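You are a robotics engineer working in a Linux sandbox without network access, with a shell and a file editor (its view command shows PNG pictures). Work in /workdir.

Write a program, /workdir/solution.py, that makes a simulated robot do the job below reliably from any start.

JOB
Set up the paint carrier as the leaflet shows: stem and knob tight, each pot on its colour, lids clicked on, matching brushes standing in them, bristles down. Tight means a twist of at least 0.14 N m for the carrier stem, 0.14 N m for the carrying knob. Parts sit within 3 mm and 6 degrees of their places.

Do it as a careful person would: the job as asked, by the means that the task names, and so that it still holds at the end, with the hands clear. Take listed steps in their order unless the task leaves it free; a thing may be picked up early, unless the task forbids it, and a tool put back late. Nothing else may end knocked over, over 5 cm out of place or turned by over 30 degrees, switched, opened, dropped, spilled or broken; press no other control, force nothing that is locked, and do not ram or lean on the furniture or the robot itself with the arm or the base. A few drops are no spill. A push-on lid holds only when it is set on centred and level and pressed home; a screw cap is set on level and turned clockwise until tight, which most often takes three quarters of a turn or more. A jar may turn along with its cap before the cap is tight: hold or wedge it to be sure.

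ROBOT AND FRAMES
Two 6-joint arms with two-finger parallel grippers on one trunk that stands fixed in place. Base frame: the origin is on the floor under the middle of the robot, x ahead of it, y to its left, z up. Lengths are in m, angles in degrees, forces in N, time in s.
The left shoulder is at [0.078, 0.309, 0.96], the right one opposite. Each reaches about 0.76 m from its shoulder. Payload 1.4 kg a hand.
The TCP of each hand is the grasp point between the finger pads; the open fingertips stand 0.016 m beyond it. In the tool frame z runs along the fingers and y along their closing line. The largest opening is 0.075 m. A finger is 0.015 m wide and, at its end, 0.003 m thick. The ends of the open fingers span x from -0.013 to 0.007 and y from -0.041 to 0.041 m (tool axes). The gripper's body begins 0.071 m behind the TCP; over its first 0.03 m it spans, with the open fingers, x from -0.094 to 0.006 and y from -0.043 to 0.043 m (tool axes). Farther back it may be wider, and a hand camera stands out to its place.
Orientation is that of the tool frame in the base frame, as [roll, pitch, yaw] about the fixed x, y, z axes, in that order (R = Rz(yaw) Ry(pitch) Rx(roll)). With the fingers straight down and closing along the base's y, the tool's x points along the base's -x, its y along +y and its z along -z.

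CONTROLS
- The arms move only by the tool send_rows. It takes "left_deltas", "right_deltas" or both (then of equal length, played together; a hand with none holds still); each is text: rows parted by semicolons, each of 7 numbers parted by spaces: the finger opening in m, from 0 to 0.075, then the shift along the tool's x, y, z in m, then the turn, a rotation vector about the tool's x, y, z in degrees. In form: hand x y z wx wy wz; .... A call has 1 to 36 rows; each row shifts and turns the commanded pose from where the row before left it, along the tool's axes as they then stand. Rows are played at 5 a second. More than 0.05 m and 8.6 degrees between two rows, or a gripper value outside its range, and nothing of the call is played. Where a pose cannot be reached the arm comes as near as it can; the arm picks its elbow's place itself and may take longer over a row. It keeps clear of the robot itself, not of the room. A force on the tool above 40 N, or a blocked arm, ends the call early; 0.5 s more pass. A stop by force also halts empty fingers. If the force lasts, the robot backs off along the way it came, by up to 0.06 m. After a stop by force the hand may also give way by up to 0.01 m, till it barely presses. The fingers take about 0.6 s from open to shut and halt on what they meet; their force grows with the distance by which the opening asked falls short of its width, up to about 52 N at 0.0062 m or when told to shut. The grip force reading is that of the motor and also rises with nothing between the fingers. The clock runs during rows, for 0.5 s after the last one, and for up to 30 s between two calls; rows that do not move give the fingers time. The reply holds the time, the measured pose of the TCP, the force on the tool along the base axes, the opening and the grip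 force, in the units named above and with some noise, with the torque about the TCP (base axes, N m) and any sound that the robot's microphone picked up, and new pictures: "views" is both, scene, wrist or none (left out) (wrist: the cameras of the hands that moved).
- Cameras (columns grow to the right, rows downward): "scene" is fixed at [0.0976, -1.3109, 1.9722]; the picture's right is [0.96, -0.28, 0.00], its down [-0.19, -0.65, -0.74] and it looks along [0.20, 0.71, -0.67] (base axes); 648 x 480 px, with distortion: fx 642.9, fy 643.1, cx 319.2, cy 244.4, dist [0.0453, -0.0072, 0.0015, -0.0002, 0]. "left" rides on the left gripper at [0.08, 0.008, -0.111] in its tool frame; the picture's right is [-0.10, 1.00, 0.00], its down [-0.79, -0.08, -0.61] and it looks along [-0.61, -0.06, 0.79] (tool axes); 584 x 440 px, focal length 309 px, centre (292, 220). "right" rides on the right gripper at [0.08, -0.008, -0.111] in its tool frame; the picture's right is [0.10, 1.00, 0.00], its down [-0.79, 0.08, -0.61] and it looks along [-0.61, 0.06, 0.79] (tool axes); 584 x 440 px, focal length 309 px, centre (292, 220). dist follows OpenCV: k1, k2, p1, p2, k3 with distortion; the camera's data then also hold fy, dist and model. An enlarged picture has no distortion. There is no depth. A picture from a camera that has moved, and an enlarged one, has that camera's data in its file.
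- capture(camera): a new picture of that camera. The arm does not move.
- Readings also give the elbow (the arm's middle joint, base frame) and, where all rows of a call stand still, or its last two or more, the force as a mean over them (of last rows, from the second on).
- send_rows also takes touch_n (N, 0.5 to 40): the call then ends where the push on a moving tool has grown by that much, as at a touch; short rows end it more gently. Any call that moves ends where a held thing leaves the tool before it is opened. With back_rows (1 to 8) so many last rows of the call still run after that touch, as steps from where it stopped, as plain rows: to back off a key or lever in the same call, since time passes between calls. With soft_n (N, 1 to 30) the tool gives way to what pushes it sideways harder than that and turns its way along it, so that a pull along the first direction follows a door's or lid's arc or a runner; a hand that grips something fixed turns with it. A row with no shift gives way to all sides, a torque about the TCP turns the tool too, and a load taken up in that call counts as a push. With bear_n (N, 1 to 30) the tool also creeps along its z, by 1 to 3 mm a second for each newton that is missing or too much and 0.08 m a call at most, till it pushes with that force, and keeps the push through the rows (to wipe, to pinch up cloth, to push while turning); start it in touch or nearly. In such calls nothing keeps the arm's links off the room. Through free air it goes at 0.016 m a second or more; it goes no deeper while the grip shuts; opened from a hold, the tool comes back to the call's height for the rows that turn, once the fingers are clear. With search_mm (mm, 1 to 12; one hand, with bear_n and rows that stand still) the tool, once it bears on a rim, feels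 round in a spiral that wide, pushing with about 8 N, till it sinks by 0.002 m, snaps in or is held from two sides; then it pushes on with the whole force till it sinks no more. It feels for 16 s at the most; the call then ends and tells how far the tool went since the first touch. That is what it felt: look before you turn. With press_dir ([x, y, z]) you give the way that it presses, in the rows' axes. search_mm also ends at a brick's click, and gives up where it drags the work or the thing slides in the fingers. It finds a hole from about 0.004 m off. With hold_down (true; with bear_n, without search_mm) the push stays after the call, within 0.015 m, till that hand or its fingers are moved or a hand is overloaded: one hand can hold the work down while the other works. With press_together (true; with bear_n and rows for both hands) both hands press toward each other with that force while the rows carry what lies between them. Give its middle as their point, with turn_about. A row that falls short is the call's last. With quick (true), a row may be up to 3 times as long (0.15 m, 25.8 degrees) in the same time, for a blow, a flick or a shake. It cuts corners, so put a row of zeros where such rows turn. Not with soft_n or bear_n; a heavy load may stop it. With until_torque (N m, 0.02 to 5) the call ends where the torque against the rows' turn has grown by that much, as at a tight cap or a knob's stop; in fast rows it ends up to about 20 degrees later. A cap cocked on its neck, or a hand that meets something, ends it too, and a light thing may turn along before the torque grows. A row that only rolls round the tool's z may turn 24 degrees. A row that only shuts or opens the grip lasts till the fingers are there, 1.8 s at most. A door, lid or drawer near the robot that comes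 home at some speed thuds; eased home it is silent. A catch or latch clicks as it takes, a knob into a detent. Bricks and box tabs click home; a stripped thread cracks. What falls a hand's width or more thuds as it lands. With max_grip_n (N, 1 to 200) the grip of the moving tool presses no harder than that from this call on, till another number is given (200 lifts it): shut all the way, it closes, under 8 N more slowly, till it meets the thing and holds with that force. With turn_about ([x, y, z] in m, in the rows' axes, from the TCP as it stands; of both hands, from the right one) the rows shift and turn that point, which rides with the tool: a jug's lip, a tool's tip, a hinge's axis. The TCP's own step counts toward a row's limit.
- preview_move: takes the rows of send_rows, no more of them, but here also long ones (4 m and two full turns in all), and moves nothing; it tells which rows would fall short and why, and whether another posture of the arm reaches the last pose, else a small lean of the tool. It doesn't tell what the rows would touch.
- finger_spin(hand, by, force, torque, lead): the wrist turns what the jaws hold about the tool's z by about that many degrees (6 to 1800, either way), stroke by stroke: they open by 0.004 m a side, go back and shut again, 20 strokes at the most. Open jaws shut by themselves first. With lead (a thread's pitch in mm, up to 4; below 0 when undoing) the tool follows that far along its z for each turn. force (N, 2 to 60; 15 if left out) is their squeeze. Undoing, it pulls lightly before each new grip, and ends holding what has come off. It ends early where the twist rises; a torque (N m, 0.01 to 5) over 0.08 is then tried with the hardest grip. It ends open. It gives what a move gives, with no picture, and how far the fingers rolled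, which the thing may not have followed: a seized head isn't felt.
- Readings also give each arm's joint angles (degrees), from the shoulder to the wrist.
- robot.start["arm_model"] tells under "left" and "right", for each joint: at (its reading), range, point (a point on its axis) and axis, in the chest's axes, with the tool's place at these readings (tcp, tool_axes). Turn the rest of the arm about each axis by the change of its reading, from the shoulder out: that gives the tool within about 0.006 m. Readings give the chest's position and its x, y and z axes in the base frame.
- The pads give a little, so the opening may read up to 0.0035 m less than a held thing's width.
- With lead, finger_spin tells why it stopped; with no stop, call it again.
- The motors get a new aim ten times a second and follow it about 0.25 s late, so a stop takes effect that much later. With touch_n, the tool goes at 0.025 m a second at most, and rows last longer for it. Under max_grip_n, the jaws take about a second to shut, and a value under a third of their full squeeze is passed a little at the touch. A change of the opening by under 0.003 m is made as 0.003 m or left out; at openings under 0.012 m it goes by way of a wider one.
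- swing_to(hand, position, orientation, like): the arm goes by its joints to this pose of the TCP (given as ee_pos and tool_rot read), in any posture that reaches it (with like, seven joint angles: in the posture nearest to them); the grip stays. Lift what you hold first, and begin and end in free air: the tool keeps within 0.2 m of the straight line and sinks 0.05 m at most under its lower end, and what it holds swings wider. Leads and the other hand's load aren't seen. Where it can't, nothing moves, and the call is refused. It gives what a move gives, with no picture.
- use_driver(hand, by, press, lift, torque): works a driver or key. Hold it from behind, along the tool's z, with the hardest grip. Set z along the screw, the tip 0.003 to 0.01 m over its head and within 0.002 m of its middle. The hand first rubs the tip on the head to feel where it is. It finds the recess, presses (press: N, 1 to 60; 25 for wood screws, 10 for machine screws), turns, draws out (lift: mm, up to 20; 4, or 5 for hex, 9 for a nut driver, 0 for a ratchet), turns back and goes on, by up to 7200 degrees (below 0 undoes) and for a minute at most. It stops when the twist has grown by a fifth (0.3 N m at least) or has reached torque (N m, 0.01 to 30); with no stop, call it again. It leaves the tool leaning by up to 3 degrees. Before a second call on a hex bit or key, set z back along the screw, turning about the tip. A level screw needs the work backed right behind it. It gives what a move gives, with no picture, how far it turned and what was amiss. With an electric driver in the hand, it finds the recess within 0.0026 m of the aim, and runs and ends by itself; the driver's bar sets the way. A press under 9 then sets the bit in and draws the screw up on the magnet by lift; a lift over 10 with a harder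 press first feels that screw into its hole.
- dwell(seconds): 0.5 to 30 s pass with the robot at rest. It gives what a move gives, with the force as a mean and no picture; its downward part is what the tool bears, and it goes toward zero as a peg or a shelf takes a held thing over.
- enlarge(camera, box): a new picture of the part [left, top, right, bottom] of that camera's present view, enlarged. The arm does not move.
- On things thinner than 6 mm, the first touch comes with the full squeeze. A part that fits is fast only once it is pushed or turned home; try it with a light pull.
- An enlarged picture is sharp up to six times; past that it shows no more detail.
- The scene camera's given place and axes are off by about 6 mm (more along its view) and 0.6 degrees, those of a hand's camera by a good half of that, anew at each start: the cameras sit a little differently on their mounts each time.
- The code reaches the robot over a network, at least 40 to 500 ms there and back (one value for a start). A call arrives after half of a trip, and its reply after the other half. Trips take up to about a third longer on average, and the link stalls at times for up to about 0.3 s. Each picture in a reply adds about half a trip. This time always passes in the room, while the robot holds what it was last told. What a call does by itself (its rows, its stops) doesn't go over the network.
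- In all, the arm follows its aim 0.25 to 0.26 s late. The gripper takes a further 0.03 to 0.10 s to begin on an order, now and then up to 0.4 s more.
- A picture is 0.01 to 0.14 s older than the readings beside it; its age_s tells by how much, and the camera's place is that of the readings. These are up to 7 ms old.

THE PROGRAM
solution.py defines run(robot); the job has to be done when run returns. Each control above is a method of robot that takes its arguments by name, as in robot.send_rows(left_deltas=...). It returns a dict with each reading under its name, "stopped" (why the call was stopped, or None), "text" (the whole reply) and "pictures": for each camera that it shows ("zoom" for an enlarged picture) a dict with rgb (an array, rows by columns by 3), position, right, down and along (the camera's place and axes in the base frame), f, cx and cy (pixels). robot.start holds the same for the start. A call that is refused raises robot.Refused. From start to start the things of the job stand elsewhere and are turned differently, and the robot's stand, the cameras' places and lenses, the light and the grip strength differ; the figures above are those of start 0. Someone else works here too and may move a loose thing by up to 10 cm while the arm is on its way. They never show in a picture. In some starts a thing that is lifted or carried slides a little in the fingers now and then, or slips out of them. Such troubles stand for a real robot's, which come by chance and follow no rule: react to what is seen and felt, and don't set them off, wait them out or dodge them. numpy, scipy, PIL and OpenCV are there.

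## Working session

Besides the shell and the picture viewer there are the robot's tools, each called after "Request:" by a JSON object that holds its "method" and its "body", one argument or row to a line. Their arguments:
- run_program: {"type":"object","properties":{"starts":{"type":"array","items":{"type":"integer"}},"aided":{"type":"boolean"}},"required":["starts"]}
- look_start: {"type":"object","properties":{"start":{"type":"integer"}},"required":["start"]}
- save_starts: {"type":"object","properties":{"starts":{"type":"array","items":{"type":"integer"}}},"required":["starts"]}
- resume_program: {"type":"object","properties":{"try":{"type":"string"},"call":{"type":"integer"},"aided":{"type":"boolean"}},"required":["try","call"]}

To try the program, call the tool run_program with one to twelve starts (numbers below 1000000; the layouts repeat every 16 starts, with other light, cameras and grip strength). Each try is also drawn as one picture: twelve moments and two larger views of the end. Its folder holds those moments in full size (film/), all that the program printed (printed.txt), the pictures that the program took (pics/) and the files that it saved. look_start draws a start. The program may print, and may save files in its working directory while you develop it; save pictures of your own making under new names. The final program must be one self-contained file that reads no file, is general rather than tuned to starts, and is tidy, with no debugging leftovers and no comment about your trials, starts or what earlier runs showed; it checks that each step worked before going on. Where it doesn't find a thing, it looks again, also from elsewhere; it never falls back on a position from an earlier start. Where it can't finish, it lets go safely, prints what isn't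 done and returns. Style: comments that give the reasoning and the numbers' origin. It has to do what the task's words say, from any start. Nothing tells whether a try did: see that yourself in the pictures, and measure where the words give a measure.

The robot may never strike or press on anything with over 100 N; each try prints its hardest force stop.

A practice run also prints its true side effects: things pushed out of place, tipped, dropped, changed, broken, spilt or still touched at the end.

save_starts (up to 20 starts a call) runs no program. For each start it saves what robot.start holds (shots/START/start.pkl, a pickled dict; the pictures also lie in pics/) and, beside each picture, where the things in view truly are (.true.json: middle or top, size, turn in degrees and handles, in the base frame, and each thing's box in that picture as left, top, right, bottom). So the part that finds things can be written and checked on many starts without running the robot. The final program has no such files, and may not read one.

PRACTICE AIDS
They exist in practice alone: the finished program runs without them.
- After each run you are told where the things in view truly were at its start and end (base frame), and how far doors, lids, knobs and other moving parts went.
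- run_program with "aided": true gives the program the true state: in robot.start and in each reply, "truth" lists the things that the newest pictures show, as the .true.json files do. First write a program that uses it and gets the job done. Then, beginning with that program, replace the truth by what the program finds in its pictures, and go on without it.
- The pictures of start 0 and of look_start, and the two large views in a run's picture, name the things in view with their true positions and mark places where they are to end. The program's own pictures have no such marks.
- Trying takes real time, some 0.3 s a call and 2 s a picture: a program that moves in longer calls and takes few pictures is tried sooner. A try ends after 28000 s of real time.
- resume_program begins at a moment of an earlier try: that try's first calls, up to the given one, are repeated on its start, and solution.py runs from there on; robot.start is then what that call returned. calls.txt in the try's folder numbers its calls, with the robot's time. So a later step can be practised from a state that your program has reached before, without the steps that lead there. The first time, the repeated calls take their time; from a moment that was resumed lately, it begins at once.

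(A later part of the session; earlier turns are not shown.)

View /workdir/dev/m.png

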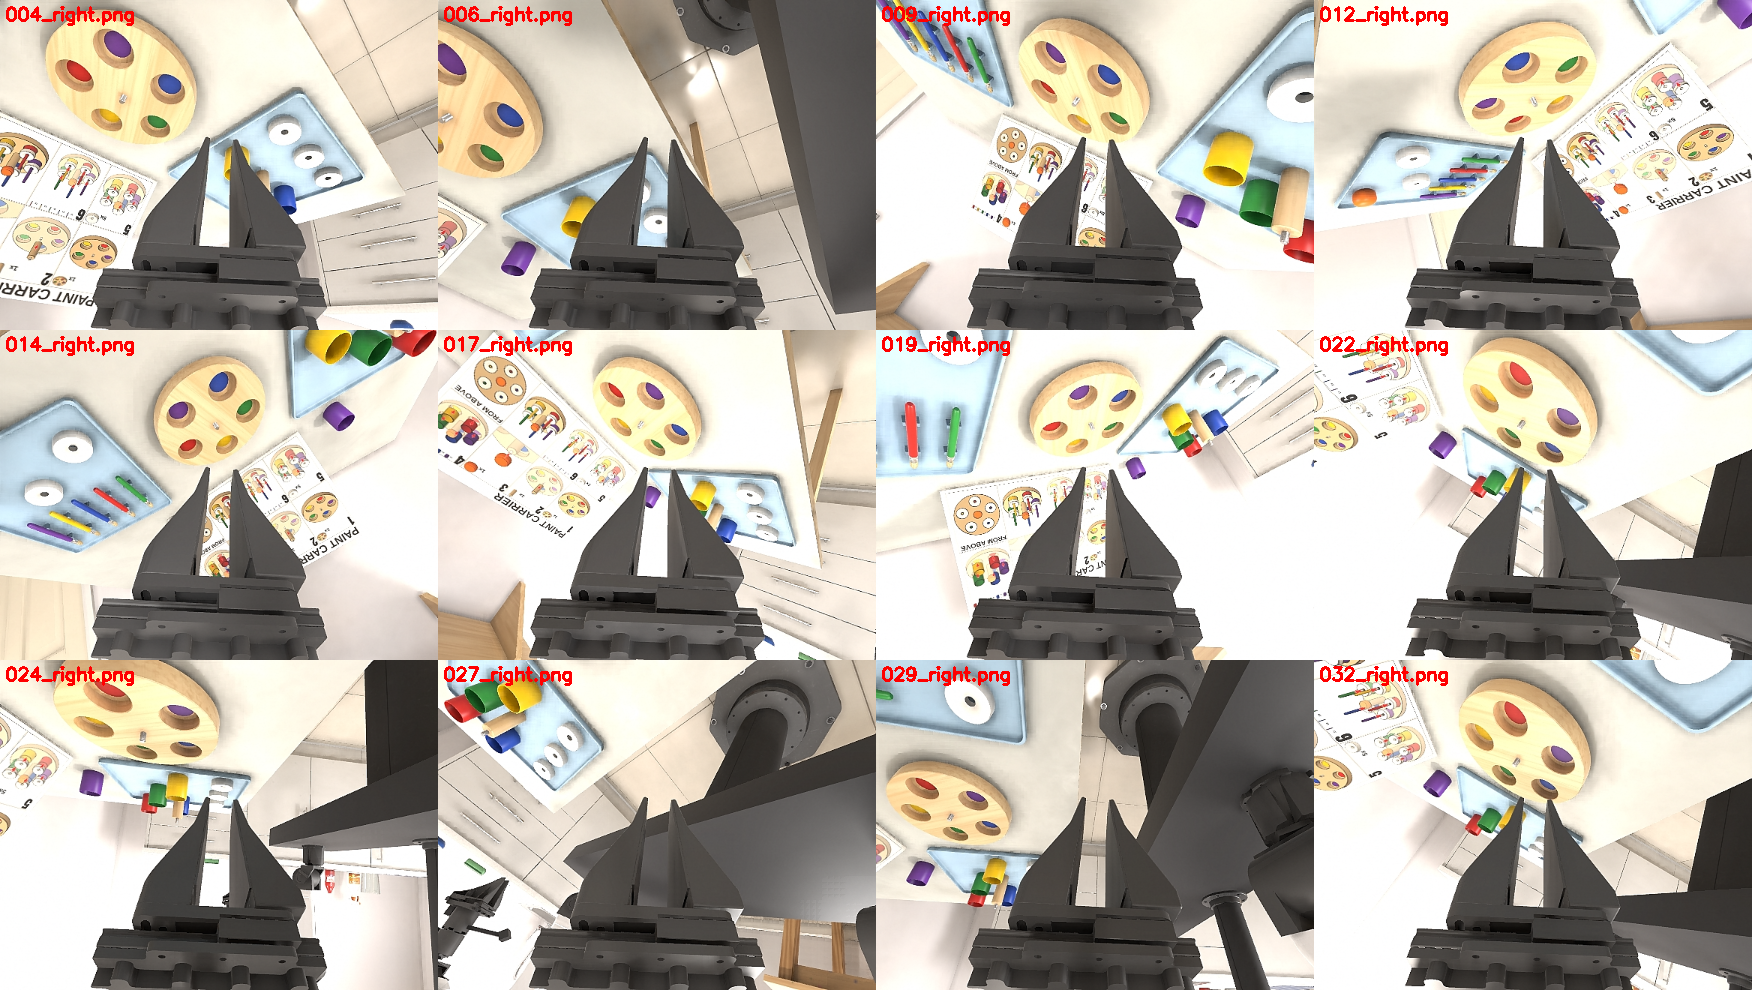

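```bash
cd /workdir; sed -n '/^class Picture/,/^class World/p' solution.py; grep -n "^WHITE\|^PAINTS\|^HUES\|WOOD.*= \|range(1[0-9])" solution.py | head
```

```text
class Picture:
    """A hand camera's picture, balanced and classified, with the hand masked out."""

    def __init__(self, shot, white, tool_in_camera, opening):
        self.f = shot["f"]
        self.centre = np.array([shot["cx"], shot["cy"]]) - 0.5
        self.rgb = cv2.GaussianBlur((shot["rgb"] * (0.7 / white)).astype(np.float32), (0, 0), 0.8)
        self.label = classify(self.rgb)
        blocks = [apply(tool_in_camera, block) for block in hand_blocks(opening)]
        self.above_palm, self.free = self.outside(blocks[:1]), self.outside(blocks)

    def outside(self, blocks):
        """Mask of the pixels that miss these convex blocks, by 1.5 mm at the fingertips."""
        mask = np.ones(self.label.shape, np.uint8)
        for block in blocks:
            cv2.fillConvexPoly(mask, cv2.convexHull(self.project(block).astype(np.int32)), 0)
        rim = 2 * int(round(self.f / 100)) + 1
        return cv2.erode(mask, np.ones((rim, rim), np.uint8), borderValue=0)

    def grey(self):
        return np.clip(230 * self.rgb.mean(axis=2), 0, 255).astype(np.uint8)

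    def project(self, points):
        """Pixels of points given in the camera's frame."""
        return self.centre + self.f * points[..., :2] / np.maximum(points[..., 2:], 0.005)

    def rays(self, pixels):
        slopes = (np.asarray(pixels, float) - self.centre) / self.f
        return np.concatenate([slopes, np.ones(slopes.shape[:-1] + (1,))], axis=-1)

    @staticmethod
    def at(image, pixels):
        columns = np.clip(np.rint(pixels[..., 0]), 0, image.shape[1] - 1).astype(int)
        return image[np.clip(np.rint(pixels[..., 1]), 0, image.shape[0] - 1).astype(int), columns]


class Outline:
    """The contours of a rigid group of parts, as points that a picture can be asked about.

    members: (part, its pose in the group's frame).  in_the_way: solids in the camera's frame.
    The camera looks in between the fingers, so these hide little of a part that they hold."""

    def __init__(self, members, in_the_way, held=False):
        self.members, self.in_the_way, self.held = members, in_the_way, held

    @staticmethod
    def silhouette(rings, pose, colour, spacing):
        """Points on the silhouette of a convex body, spacing (an angle) apart."""
        cloud = apply(pose, np.vstack([circle(radius, height, 72) for radius, height in rings]))
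        facing = aligned(np.eye(4), unit(cloud.mean(axis=0)))[:3, :3]
        seen = cloud @ facing
        flat = seen[:, :2] / np.maximum(seen[:, 2:], 0.005)
        hull = cv2.convexHull((1000 * flat).astype(np.float32), returnPoints=False)[:, 0]
        loop = cloud[np.r_[hull, hull[0]]]
        along = np.r_[0, np.cumsum(length(np.diff(unit(loop), axis=0)))]
        stations = np.linspace(0, along[-1], int(np.clip(along[-1] / spacing, 16, 200)), endpoint=False)
        points, ahead = (np.column_stack([np.interp(s, along, column) for column in loop.T])
                         for s in (stations, stations + 1e-4))
        outward = np.cross(ahead - points, points)
        outward *= np.sign(outward @ -cloud.mean(axis=0))[:, None]
        return points, outward, np.full(len(points), colour)

    @staticmethod
    def rim(size, pose, colour, colour_inside, spacing, mouth=None):
        """Points on a circular edge that faces the camera, as far as they show through mouth."""
        eye = place_of(inverse(pose))
        count = int(np.clip(2 * np.pi * size[0] / length(eye) / spacing, 10, 90))
        points = circle(*size, count)
        shown = np.full(count, eye[2] - size[1] > 0.15 * length(eye))
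        if mouth is not None:
            passing = points + (eye - points) * (mouth[1] - size[1]) / (eye[2] - size[1])
            shown &= length(passing[:, :2]) < mouth[0] - 0.002
        tangents = np.cross(UP, points[shown]) @ pose[:3, :3].T
        points = apply(pose, points[shown])
        outward = np.cross(points, tangents) * (1 if colour_inside else -1)
        return points, outward, np.full(len(points), colour)

    def curves(self, part, pose, spacing):
        points, outward, colour = self.silhouette(PROFILES[part.kind], pose, part.colour, spacing)
        if part.kind == "brush":
            # The bristles have the colour of wood; the shiny ferrule has none of its own.
            section = np.searchsorted(FERRULE, apply(inverse(pose), points)[:, 2])
            colour[section == 0] = WOOD
            points, outward, colour = points[section != 1], outward[section != 1], colour[section != 1]
        yield points, outward, colour
        if part.kind == "base":
            filled = {other.well for other, _ in self.members}
            for paint in set(PAINTS) - filled:
                well = pose @ shift(well_centre(paint))
                yield self.rim(WELL_MOUTH, well, WOOD, False, spacing)
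                yield self.rim(WELL_SPOT, well, paint, True, spacing, WELL_MOUTH)
        elif part.kind == "pot":
            yield self.rim(POT_MOUTH, pose, part.colour, True, spacing)
        elif part.kind == "lid":
            yield self.rim(LID_HOLE, pose, WHITE, False, spacing, (0.018, part.height))

    def points(self, picture, pose):
        """Visible contour points (camera frame), their normals in the picture, the colour on
        their inner side, and the share of the contour that is visible."""
        placed = [(part, pose @ local) for part, local in self.members]
        solids = [(part, solid) for part, at in placed for solid in part.solids(at)]
        shown = picture.above_palm if self.held else picture.free
        found, total = [], 0
        for part, at in placed:
            points, outward, colour = map(np.concatenate, zip(*self.curves(part, at, 4.0 / picture.f)))
            total += len(points)
            keep = np.flatnonzero((points[:, 2] > 0.02) & (picture.at(shown, picture.project(points)) > 0))
            for solid in self.in_the_way + [solid for owner, solid in solids if owner is not part]:
                keep = keep[~solid.hides(np.zeros(3), points[keep])]
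            found.append((points[keep], outward[keep], colour[keep]))
        points, outward, colour = map(np.concatenate, zip(*found))
        return points, unit(outward[:, :2]), colour, len(points) / total

    def slide(self, picture, pose, spread):
        """Rough fit: slides the outline over the picture to where the colours agree best.
        spread is the covariance of the pose.  Gives the agreement (0 to 1) and the new pose."""
        points, normal, colour, _ = self.points(picture, pose)
        if len(points) < 8:
            return 0.0, pose
        every = 1 + len(points) // 160
        points, normal, colour = points[::every], normal[::every], colour[::every]
        moves = pixel_motion(picture, np.tile(points.mean(axis=0), (2, 1)), np.eye(2), pose)
        doubt = moves @ spread @ moves.T + 0.5 * np.eye(2)
        reach = np.clip(3 * np.sqrt(np.diag(doubt)), 3, 110)
        step = max(1.0, reach.max() / 18)
        axes = [step * np.arange(-(r // step), r // step + 1) for r in reach]
        offsets = np.stack(np.meshgrid(*axes), axis=-1).reshape(-1, 2)
        pixels = picture.project(points) + offsets[:, None]
        sides = np.array([pixels + way * (1.5 + step / 2) * normal for way in (-1, 1)])
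        inner, outer = PASSES[colour, picture.at(picture.label, sides)]
        # In front of its own colour, a part shows only by its brightness.
        contrast = np.ptp(picture.at(picture.rgb[..., 1], sides), axis=0)
        agreement = np.mean(inner * np.where(outer, np.clip(8 * contrast, 0.3, 0.6), 1.0), axis=1)
        best = np.argmax(agreement - 0.003 * np.sum(offsets @ inverse(doubt) * offsets, axis=1))
        return agreement[best], nudge(pose, spread @ moves.T @ np.linalg.solve(doubt, offsets[best]))

    def fit(self, pictures, guess, spread, rough=False):
        """The match of the outline to the edges of all pictures, or None.  A rough guess
        may be off in size and shape, too, so its edges are first sought farther away."""
        _, pose = self.slide(pictures[0], guess, spread)
        if length(place_of(pose) - place_of(guess)) > 0.004:
            _, pose = self.slide(pictures[0], pose, spread / 9)
        return self.refine(pictures, pose, guess, spread, rough * (16.0, 16.0, 12.0, 9.0) + (6.0, 4.0, 2.5, 2.0))

    def refine(self, pictures, pose, guess, spread, reaches):
        """Fine fit in rounds, each of which seeks the edges within so many pixels."""
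        stiffness = inverse(spread)
        for reach in reaches:
            rows, gaps, scale, total = [], [], [], 0
            for picture in pictures:
                points, normal, colour, _ = self.points(picture, pose)
                if len(points):
                    zoom = np.sqrt(picture.f / pictures[0].f)
                    gap, valid = self.edges(picture, picture.project(points), normal, colour, reach, zoom)
                    rows.append(pixel_motion(picture, points, normal, pose)[valid])
                    gaps.append(gap[valid])
                    scale.append(np.full(valid.sum(), zoom * reach / 3.5))
                    total += len(points)
            if sum(map(len, gaps)) < 8:
                return None
            rows, gaps, scale = map(np.concatenate, (rows, gaps, scale))
            twist, pull = np.zeros(6), stiffness @ difference(guess, pose)
            for softness in (3, 1.5, 1, 1):
                # Cauchy weights; an edge point is good to about 0.6 px, neighbours not independent.
                weight = 1 / (1 + ((gaps - rows @ twist) / (softness * scale)) ** 2) / 0.6 ** 2
                information = (rows.T * weight) @ rows
                twist = np.linalg.solve(information + stiffness, (rows.T * weight) @ gaps + pull)
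            pose, left = nudge(pose, twist), gaps - rows @ twist
        return Match(pose, information, (rows.T * weight) @ left, np.sum(np.abs(left) < 2 * scale) / total, total)

    def edges(self, picture, pixels, normal, colour, reach, zoom):
        """Distance along each normal to the nearest clear edge with the right colour inside.
        An enlarged picture is probed in steps that are zoom times as long."""
        offsets = 0.5 * np.arange(-int(2 * reach) - 6, int(2 * reach) + 7)
        probes = (pixels[:, None] + zoom * normal[:, None] * offsets[:, None]).astype(np.float32)
        rgb = cv2.remap(picture.rgb, probes[..., 0], probes[..., 1], cv2.INTER_CUBIC,
                        borderMode=cv2.BORDER_REPLICATE)
        contrast = length(np.gradient(rgb, 0.5, axis=1))
        label = picture.at(picture.label, probes)
        # A held part mirrors the dark hand.
        own = PASSES[colour[:, None], label] | self.held & (label == OTHER)
        before, here, after = contrast[:, 5:-7], contrast[:, 6:-6], contrast[:, 7:-5]
        score = np.sqrt(np.minimum(here, 0.15)) * np.exp(-0.5 * (offsets[6:-6] / reach) ** 2)
        score *= (here >= before) & (here > after) & (here > 0.015 * zoom) & (own[:, :-12] | own[:, 2:-10])
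        score *= np.where(label[:, 11:-1] == colour[:, None], 0.45, 1.0)
        index = np.arange(len(pixels)), score.argmax(axis=1)
        bend = np.minimum(before[index] - 2 * here[index] + after[index], -1e-9)
        gap = offsets[6 + index[1]] + 0.25 * np.clip((before[index] - after[index]) / bend, -1, 1)
        return zoom * gap, score[index] > 0


class StrayOutline(Outline):
    """The outline of a part that may lie anyhow, with the marks that tell its two ends apart."""

    def curves(self, part, pose, spacing):
        curves = list(super().curves(part, pose, spacing))
        curves += [self.rim((radius, 0.0), pose @ turn("x", np.pi), part.colour, False, spacing)
                   for radius in UNDERSIDE_RINGS.get(part.kind, ())]
        if part.kind == "stem":
            stud = self.silhouette([(STUD[0], part.height), (STUD[0], part.height + STUD[1])], pose, GREY, spacing)
            shown = ~part.solids(pose)[0].hides(np.zeros(3), stud[0])
            curves.append([column[shown] for column in stud])
        return [(points, outward, np.where(colour == WHITE, GREY, colour)) for points, outward, colour in curves]


class Match:
    """A fitted pose (camera frame), what the edges alone say about a twist of it (information
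    and gradient), the share of the outline's points that lie on an edge, and their count."""

    def __init__(self, pose, information, gradient, support, count):
        self.pose, self.information, self.gradient = pose, information, gradient
        self.support, self.count = support, count

    def shared_errors(self, part, focal):
        """Covariance of the errors that all edge points have in common.  Sheen (0.1 mm) and blur
        (0.2 px) change the seeming size, and so the depth; the round knob hardly shows its tilt."""
        sight = part.middle(self.pose)
        depth = sight * (0.002 + (0.1 * MM + 0.2 * length(sight) / focal) / max(part.radius, 0.025))
        tilt = {"base": 0.2, "knob": 4.0}.get(part.kind, 0.7) * DEG
        to_foot = lever(place_of(self.pose) - sight)
        return to_foot @ block_diag(np.eye(3) * tilt ** 2,
                                    np.eye(3) * (0.0012 * length(sight)) ** 2 + np.outer(depth, depth)) @ to_foot.T


def tip_shows(picture, part, pose):
    """A brush's handle looks much the same either way round, or leaning along the line of sight,
    so most of one of three lines along the near side of its bristles has to be seen as well."""
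    sides = pose @ turn("z", heading(place_of(inverse(pose))) + np.array([-45, 0, 45]) * DEG)
    label = picture.at(picture.label, picture.project(apply(sides, np.linspace([4, 0, 1], [4, 0, 13], 7) * MM)))
    return part.kind != "brush" or np.mean(label == WOOD, axis=1).max() > 0.5


def best_of(matches):
    return max(filter(None, matches), key=lambda match: match.support, default=None)


def pixel_motion(picture, points, directions, pose):
    """How far each point's pixel moves along its direction for a twist of the pose."""
    slope = np.c_[directions, -np.sum(directions * points[:, :2], axis=1) / points[:, 2]]
    slope *= picture.f / points[:, 2:]
    return np.c_[np.cross(points - place_of(pose), slope), slope]


# ======================================================================================
# What is where.  The arms' readings are off by millimetres and degrees, so one Kalman
# filter holds both the errors of the two arms and the places of the parts, and every
# picture refines both.  Its frame is the base frame, lifted so that the table is z = 0.
# ======================================================================================

USUAL_TABLE_HEIGHT = 0.74       # first guess only: the filter measures the height
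SIGHT = 0.5                     # farther off, a brush is under 7 pixels wide
CLOSE_SIGHT = 0.28              # farther off, a pixel more or less in a lid's size feigns a move of 5 mm
CLEAR = 0.85                    # so much of an outline lies on edges only where the fit is right

# The unknowns of one arm: joint zeros, sag (per N m, joints 2 to 5), scale of the gear
# play, twist of the arm's foot, twist of the camera on its mount, and a leftover twist
# of the tool that is drawn anew for each picture.  Means and spreads come from fitting
# this model to views of the carrier base, widened to cover the errors in the data sheet.
ZERO, SAG, PLAY, FOOT, MOUNT, LEFTOVER = (slice(a, b) for a, b in
                                          ((0, 6), (6, 10), (10, 11), (11, 17), (17, 23), (23, 29)))
ARM_MEAN = np.r_[np.zeros(6), np.array([0.04, -0.03, 0.28, 0.1]) * DEG, 1.0, np.zeros(18)]
ARM_SPREAD = np.r_[np.array([0.4, 0.4, 0.4, 2.5, 2.5, 2.5, 0.03, 0.05, 0.15, 0.4]) * DEG, 0.25,
                   [0.6 * DEG] * 3, [9 * MM] * 3, [0.25 * DEG] * 3, [2.2 * MM] * 3,
                   [0.15 * DEG] * 3, [0.7 * MM] * 3]
PLAY_BY_TRAVEL = np.array([0.12, 0.04, 0.0, 0.01, 0.055, 0.04]) * DEG
PLAY_BY_WEIGHT = np.array([0.0, 0.0, 0.0, 0.15, 0.12, 0.0]) * DEG


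def level_spread(xy, z=0.0, yaw=0.0, tilt=0.0):
    """Covariance of a twist from standard deviations."""
    return np.diag(np.square([tilt, tilt, yaw, xy, xy, z]))


def into_axes(pose, spread):
    """A twist's covariance, from outer axes into those of the pose."""
    both = block_diag(pose[:3, :3], pose[:3, :3])
    return both.T @ spread @ both


class World:
261:RED, YELLOW, GREEN, BLUE, PURPLE, ORANGE, WOOD, WHITE, TRAY, OTHER, GREY = range(11)
265:PAINTS = (RED, YELLOW, GREEN, BLUE, PURPLE)
2107:    for _ in range(12):
2259:                    run = costs[first - np.arange(17)]
2516:        any(lower(arm, below, 0.0, 0.0) for _ in range(10))
```

```bash
cd /workdir; n=$(grep -n '^class Picture' solution.py | cut -d: -f1); sed -n "$((n-62)),$((n))p" solution.py; sed -n '/    def look(self/,/^# ====/p' solution.py | head -75
```

```text
class Box:
    def __init__(self, pose, size):
        self.into, self.half = inverse(pose), np.asarray(size) / 2

    def distance(self, points):
        out = np.abs(apply(self.into, points)) - self.half
        return length(np.maximum(out, 0)) + np.minimum(out.max(axis=-1), 0)

    def hides(self, eye, points):
        start = apply(self.into, eye[None])[0]
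        way = apply(self.into, points) - start + 1e-9
        ends = np.array([(-self.half - start) / way, (self.half - start) / way])
        return np.maximum(ends.min(axis=0).max(axis=1), 0) < np.minimum(ends.max(axis=0).min(axis=1), 1)


class Balls:
    def __init__(self, centres, radii):
        self.centres, self.radii = centres, radii

    def distance(self, points):
        gaps = cdist(points.reshape(-1, 3), self.centres) - self.radii
        return gaps.min(axis=1).reshape(points.shape[:-1])

    def hides(self, eye, points):
        ways, centres = points - eye, self.centres - eye
        share = np.clip(ways @ centres.T / np.sum(ways ** 2, axis=1)[:, None], 0, 1)
        return np.any(length(share[..., None] * ways[:, None] - centres) < self.radii, axis=1)


# ======================================================================================
# Vision.  A part is measured by laying its predicted outline on the edges in a picture.
# ======================================================================================

def colour_cast(rgb):
    """The table's colour in a whole hand-camera picture, scaled to a green of 1.

    The gripper's body fills the lower edge and is neutral grey, which takes out the
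    camera's cast well enough to tell the bright neutral pixels from the pale blue trays."""
    body = np.median(rgb[385:430, 150:400].reshape(-1, 3), axis=0) + 1.0
    small = cv2.resize(rgb, None, fx=0.25, fy=0.25, interpolation=cv2.INTER_AREA).reshape(-1, 3)
    ratio = small / body
    neutral = (ratio.max(axis=1) > 1.6) & (np.ptp(ratio, axis=1) < 0.14 * ratio.max(axis=1))
    white = np.median(small[neutral], axis=0) if neutral.mean() > 0.03 else body * [1.02, 1, 0.95]
    return white / white[1]


def classify(rgb):
    """Colour class of each pixel of a balanced picture (the table at 0.7).  The limits lie
    in the gaps between the kit's clusters of hue and saturation."""
    hue, saturation, value = cv2.split(cv2.cvtColor(rgb, cv2.COLOR_RGB2HSV))
    label = np.full(hue.shape, OTHER, np.uint8)
    label[(saturation < 0.15) & (value > 0.33)] = WHITE
    for colour, low, high, least, darkest in (
            (TRAY, 185, 226, 0.15, 0.25), (WOOD, 18, 50, 0.17, 0.2), (RED, -20, 10, 0.35, 0.08),
            (ORANGE, 10, 23, 0.45, 0.2), (ORANGE, 10, 30, 0.63, 0.2), (YELLOW, 41, 65, 0.42, 0.2),
            (YELLOW, 33, 65, 0.65, 0.08), (GREEN, 95, 165, 0.3, 0.06), (BLUE, 216, 244, 0.46, 0.08),
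            (BLUE, 224, 244, 0.25, 0.2), (PURPLE, 250, 300, 0.3, 0.08)):
        label[((hue - low) % 360 < high - low) & (saturation > least) & (value > darkest)] = colour
    return label


class Picture:
    def look(self, close_up=None):
        """Take pictures and learn from them.  Gives the parts that they confirm."""
        self.latest = self.pictures(close_up)
        return self.world.observe(self, self.latest)


def camera_pose(shot):
    pose = shift(shot["position"])
    pose[:3, :3] = Rotation.from_matrix(np.c_[shot["right"], shot["down"], shot["along"]]).as_matrix()
    return pose


# ======================================================================================
```

```bash
cd /workdir; ls dev dev/src; wc -l dev/src/*.py solution.py; grep -c "trace\|devlib" solution.py; ls runs/053_start279 runs/053_start279/pics | head -60
```

```text
dev:
__pycache__
basefit.py
basefit2.py
basefit3.py
basemoves.py
bearing.py
body.py
bristle.py
build.sh
calib.py
calls.py
cmp.py
col.py
devlib.py
drift.py
drops.py
ends.py
errfit.py
errfit2.py
ev.sh
exam.py
final.py
first.py
first2.py
fk1.py
fric.py
full.py
good_032.py
good_043.py
good_046.py
good_047.py
good_051.py
good_053.py
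grip.py
heldbr.py
heldbr2.py
hfit.py
insp.py
jumps.py
ld.py
leaf.py
leans.py
lib0.py
m.png
m2.png
mont.py
n.sh
offw.py
picks.py
plat.py
poses.pkl
prof.py
proffit.py
proffit2.py
redisc.py
regress.py
relook.py
rimcheck.py
rimcheck2.py
rimcheck3.py
rimcheck4.py
rimcheck5.py
sc0.png
sc1.png
sc2.png
sc3.png
sol.py
src
src_043
steps.py
stiff.py
stray.py
sub.py
summ.py
t_vis.py
tru.py
turngap.py
when.py
why.py
whyjump.py
wview.py
yaw0.py

dev/src:
00_head.py
05_trace.py
10_geometry.py
20_vision.py
30_world.py
35_ground.py
40_arm.py
50_paths.py
60_survey.py
62_strays.py
65_check.py
70_grips.py
80_skills.py
85_screw.py
90_plan.py
     9 dev/src/00_head.py
     1 dev/src/05_trace.py
   242 dev/src/10_geometry.py
   418 dev/src/20_vision.py
   354 dev/src/30_world.py
    89 dev/src/35_ground.py
   221 dev/src/40_arm.py
   141 dev/src/50_paths.py
   110 dev/src/60_survey.py
   172 dev/src/62_strays.py
    68 dev/src/65_check.py
   143 dev/src/70_grips.py
   273 dev/src/80_skills.py
   130 dev/src/85_screw.py
   195 dev/src/90_plan.py
  2551 solution.py
  5117 total
0
runs/053_start279:
calls.txt
film
film.png
pics
printed.txt
solution.py

runs/053_start279/pics:
000_left.json
000_left.png
000_right.json
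000_right.png
000_scene.json
000_scene.png
004_right.json
004_right.png
006_right.json
006_right.png
009_right.json
009_right.png
012_right.json
012_right.png
014_right.json
014_right.png
017_right.json
017_right.png
019_right.json
019_right.png
022_right.json
022_right.png
024_right.json
024_right.png
027_right.json
027_right.png
029_right.json
029_right.png
032_right.json
032_right.png
035_right.json
035_right.png
037_right.json
037_right.png
040_right.json
040_right.png
042_right.json
042_right.png
045_right.json
045_right.png
048_right.json
048_right.png
050_right.json
050_right.png
053_right.json
053_right.png
056_right.json
056_right.png
058_right.json
058_right.png
061_right.json
```

```bash
cd /workdir; grep -n "def classify" -A70 solution.py; grep -n "def colour_cast" -A40 solution.py
```

```text
414:def classify(rgb):
415-    """Colour class of each pixel of a balanced picture (the table at 0.7).  The limits lie
416-    in the gaps between the kit's clusters of hue and saturation."""
417-    hue, saturation, value = cv2.split(cv2.cvtColor(rgb, cv2.COLOR_RGB2HSV))
418-    label = np.full(hue.shape, OTHER, np.uint8)
419-    label[(saturation < 0.15) & (value > 0.33)] = WHITE
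420-    for colour, low, high, least, darkest in (
421-            (TRAY, 185, 226, 0.15, 0.25), (WOOD, 18, 50, 0.17, 0.2), (RED, -20, 10, 0.35, 0.08),
422-            (ORANGE, 10, 23, 0.45, 0.2), (ORANGE, 10, 30, 0.63, 0.2), (YELLOW, 41, 65, 0.42, 0.2),
423-            (YELLOW, 33, 65, 0.65, 0.08), (GREEN, 95, 165, 0.3, 0.06), (BLUE, 216, 244, 0.46, 0.08),
424-            (BLUE, 224, 244, 0.25, 0.2), (PURPLE, 250, 300, 0.3, 0.08)):
425-        label[((hue - low) % 360 < high - low) & (saturation > least) & (value > darkest)] = colour
426-    return label
427-
428-
429-class Picture:
430-    """A hand camera's picture, balanced and classified, with the hand masked out."""
431-
432-    def __init__(self, shot, white, tool_in_camera, opening):
433-        self.f = shot["f"]
434-        self.centre = np.array([shot["cx"], shot["cy"]]) - 0.5
435-        self.rgb = cv2.GaussianBlur((shot["rgb"] * (0.7 / white)).astype(np.float32), (0, 0), 0.8)
436-        self.label = classify(self.rgb)
437-        blocks = [apply(tool_in_camera, block) for block in hand_blocks(opening)]
438-        self.above_palm, self.free = self.outside(blocks[:1]), self.outside(blocks)
439-
440-    def outside(self, blocks):
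441-        """Mask of the pixels that miss these convex blocks, by 1.5 mm at the fingertips."""
442-        mask = np.ones(self.label.shape, np.uint8)
443-        for block in blocks:
444-            cv2.fillConvexPoly(mask, cv2.convexHull(self.project(block).astype(np.int32)), 0)
445-        rim = 2 * int(round(self.f / 100)) + 1
446-        return cv2.erode(mask, np.ones((rim, rim), np.uint8), borderValue=0)
447-
448-    def grey(self):
449-        return np.clip(230 * self.rgb.mean(axis=2), 0, 255).astype(np.uint8)
450-
451-    def project(self, points):
452-        """Pixels of points given in the camera's frame."""
453-        return self.centre + self.f * points[..., :2] / np.maximum(points[..., 2:], 0.005)
454-
455-    def rays(self, pixels):
456-        slopes = (np.asarray(pixels, float) - self.centre) / self.f
457-        return np.concatenate([slopes, np.ones(slopes.shape[:-1] + (1,))], axis=-1)
458-
459-    @staticmethod
460-    def at(image, pixels):
461-        columns = np.clip(np.rint(pixels[..., 0]), 0, image.shape[1] - 1).astype(int)
462-        return image[np.clip(np.rint(pixels[..., 1]), 0, image.shape[0] - 1).astype(int), columns]
463-
464-
465-class Outline:
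466-    """The contours of a rigid group of parts, as points that a picture can be asked about.
467-
468-    members: (part, its pose in the group's frame).  in_the_way: solids in the camera's frame.
469-    The camera looks in between the fingers, so these hide little of a part that they hold."""
470-
471-    def __init__(self, members, in_the_way, held=False):
472-        self.members, self.in_the_way, self.held = members, in_the_way, held
473-
474-    @staticmethod
475-    def silhouette(rings, pose, colour, spacing):
476-        """Points on the silhouette of a convex body, spacing (an angle) apart."""
477-        cloud = apply(pose, np.vstack([circle(radius, height, 72) for radius, height in rings]))
478-        facing = aligned(np.eye(4), unit(cloud.mean(axis=0)))[:3, :3]
479-        seen = cloud @ facing
480-        flat = seen[:, :2] / np.maximum(seen[:, 2:], 0.005)
481-        hull = cv2.convexHull((1000 * flat).astype(np.float32), returnPoints=False)[:, 0]
482-        loop = cloud[np.r_[hull, hull[0]]]
483-        along = np.r_[0, np.cumsum(length(np.diff(unit(loop), axis=0)))]
484-        stations = np.linspace(0, along[-1], int(np.clip(along[-1] / spacing, 16, 200)), endpoint=False)
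401:def colour_cast(rgb):
402-    """The table's colour in a whole hand-camera picture, scaled to a green of 1.
403-
404-    The gripper's body fills the lower edge and is neutral grey, which takes out the
405-    camera's cast well enough to tell the bright neutral pixels from the pale blue trays."""
406-    body = np.median(rgb[385:430, 150:400].reshape(-1, 3), axis=0) + 1.0
407-    small = cv2.resize(rgb, None, fx=0.25, fy=0.25, interpolation=cv2.INTER_AREA).reshape(-1, 3)
408-    ratio = small / body
409-    neutral = (ratio.max(axis=1) > 1.6) & (np.ptp(ratio, axis=1) < 0.14 * ratio.max(axis=1))
410-    white = np.median(small[neutral], axis=0) if neutral.mean() > 0.03 else body * [1.02, 1, 0.95]
411-    return white / white[1]
412-
413-
414-def classify(rgb):
415-    """Colour class of each pixel of a balanced picture (the table at 0.7).  The limits lie
416-    in the gaps between the kit's clusters of hue and saturation."""
417-    hue, saturation, value = cv2.split(cv2.cvtColor(rgb, cv2.COLOR_RGB2HSV))
418-    label = np.full(hue.shape, OTHER, np.uint8)
419-    label[(saturation < 0.15) & (value > 0.33)] = WHITE
420-    for colour, low, high, least, darkest in (
421-            (TRAY, 185, 226, 0.15, 0.25), (WOOD, 18, 50, 0.17, 0.2), (RED, -20, 10, 0.35, 0.08),
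422-            (ORANGE, 10, 23, 0.45, 0.2), (ORANGE, 10, 30, 0.63, 0.2), (YELLOW, 41, 65, 0.42, 0.2),
423-            (YELLOW, 33, 65, 0.65, 0.08), (GREEN, 95, 165, 0.3, 0.06), (BLUE, 216, 244, 0.46, 0.08),
424-            (BLUE, 224, 244, 0.25, 0.2), (PURPLE, 250, 300, 0.3, 0.08)):
425-        label[((hue - low) % 360 < high - low) & (saturation > least) & (value > darkest)] = colour
426-    return label
427-
428-
429-class Picture:
430-    """A hand camera's picture, balanced and classified, with the hand masked out."""
431-
432-    def __init__(self, shot, white, tool_in_camera, opening):
433-        self.f = shot["f"]
434-        self.centre = np.array([shot["cx"], shot["cy"]]) - 0.5
435-        self.rgb = cv2.GaussianBlur((shot["rgb"] * (0.7 / white)).astype(np.float32), (0, 0), 0.8)
436-        self.label = classify(self.rgb)
437-        blocks = [apply(tool_in_camera, block) for block in hand_blocks(opening)]
438-        self.above_palm, self.free = self.outside(blocks[:1]), self.outside(blocks)
439-
440-    def outside(self, blocks):
441-        """Mask of the pixels that miss these convex blocks, by 1.5 mm at the fingertips."""
```

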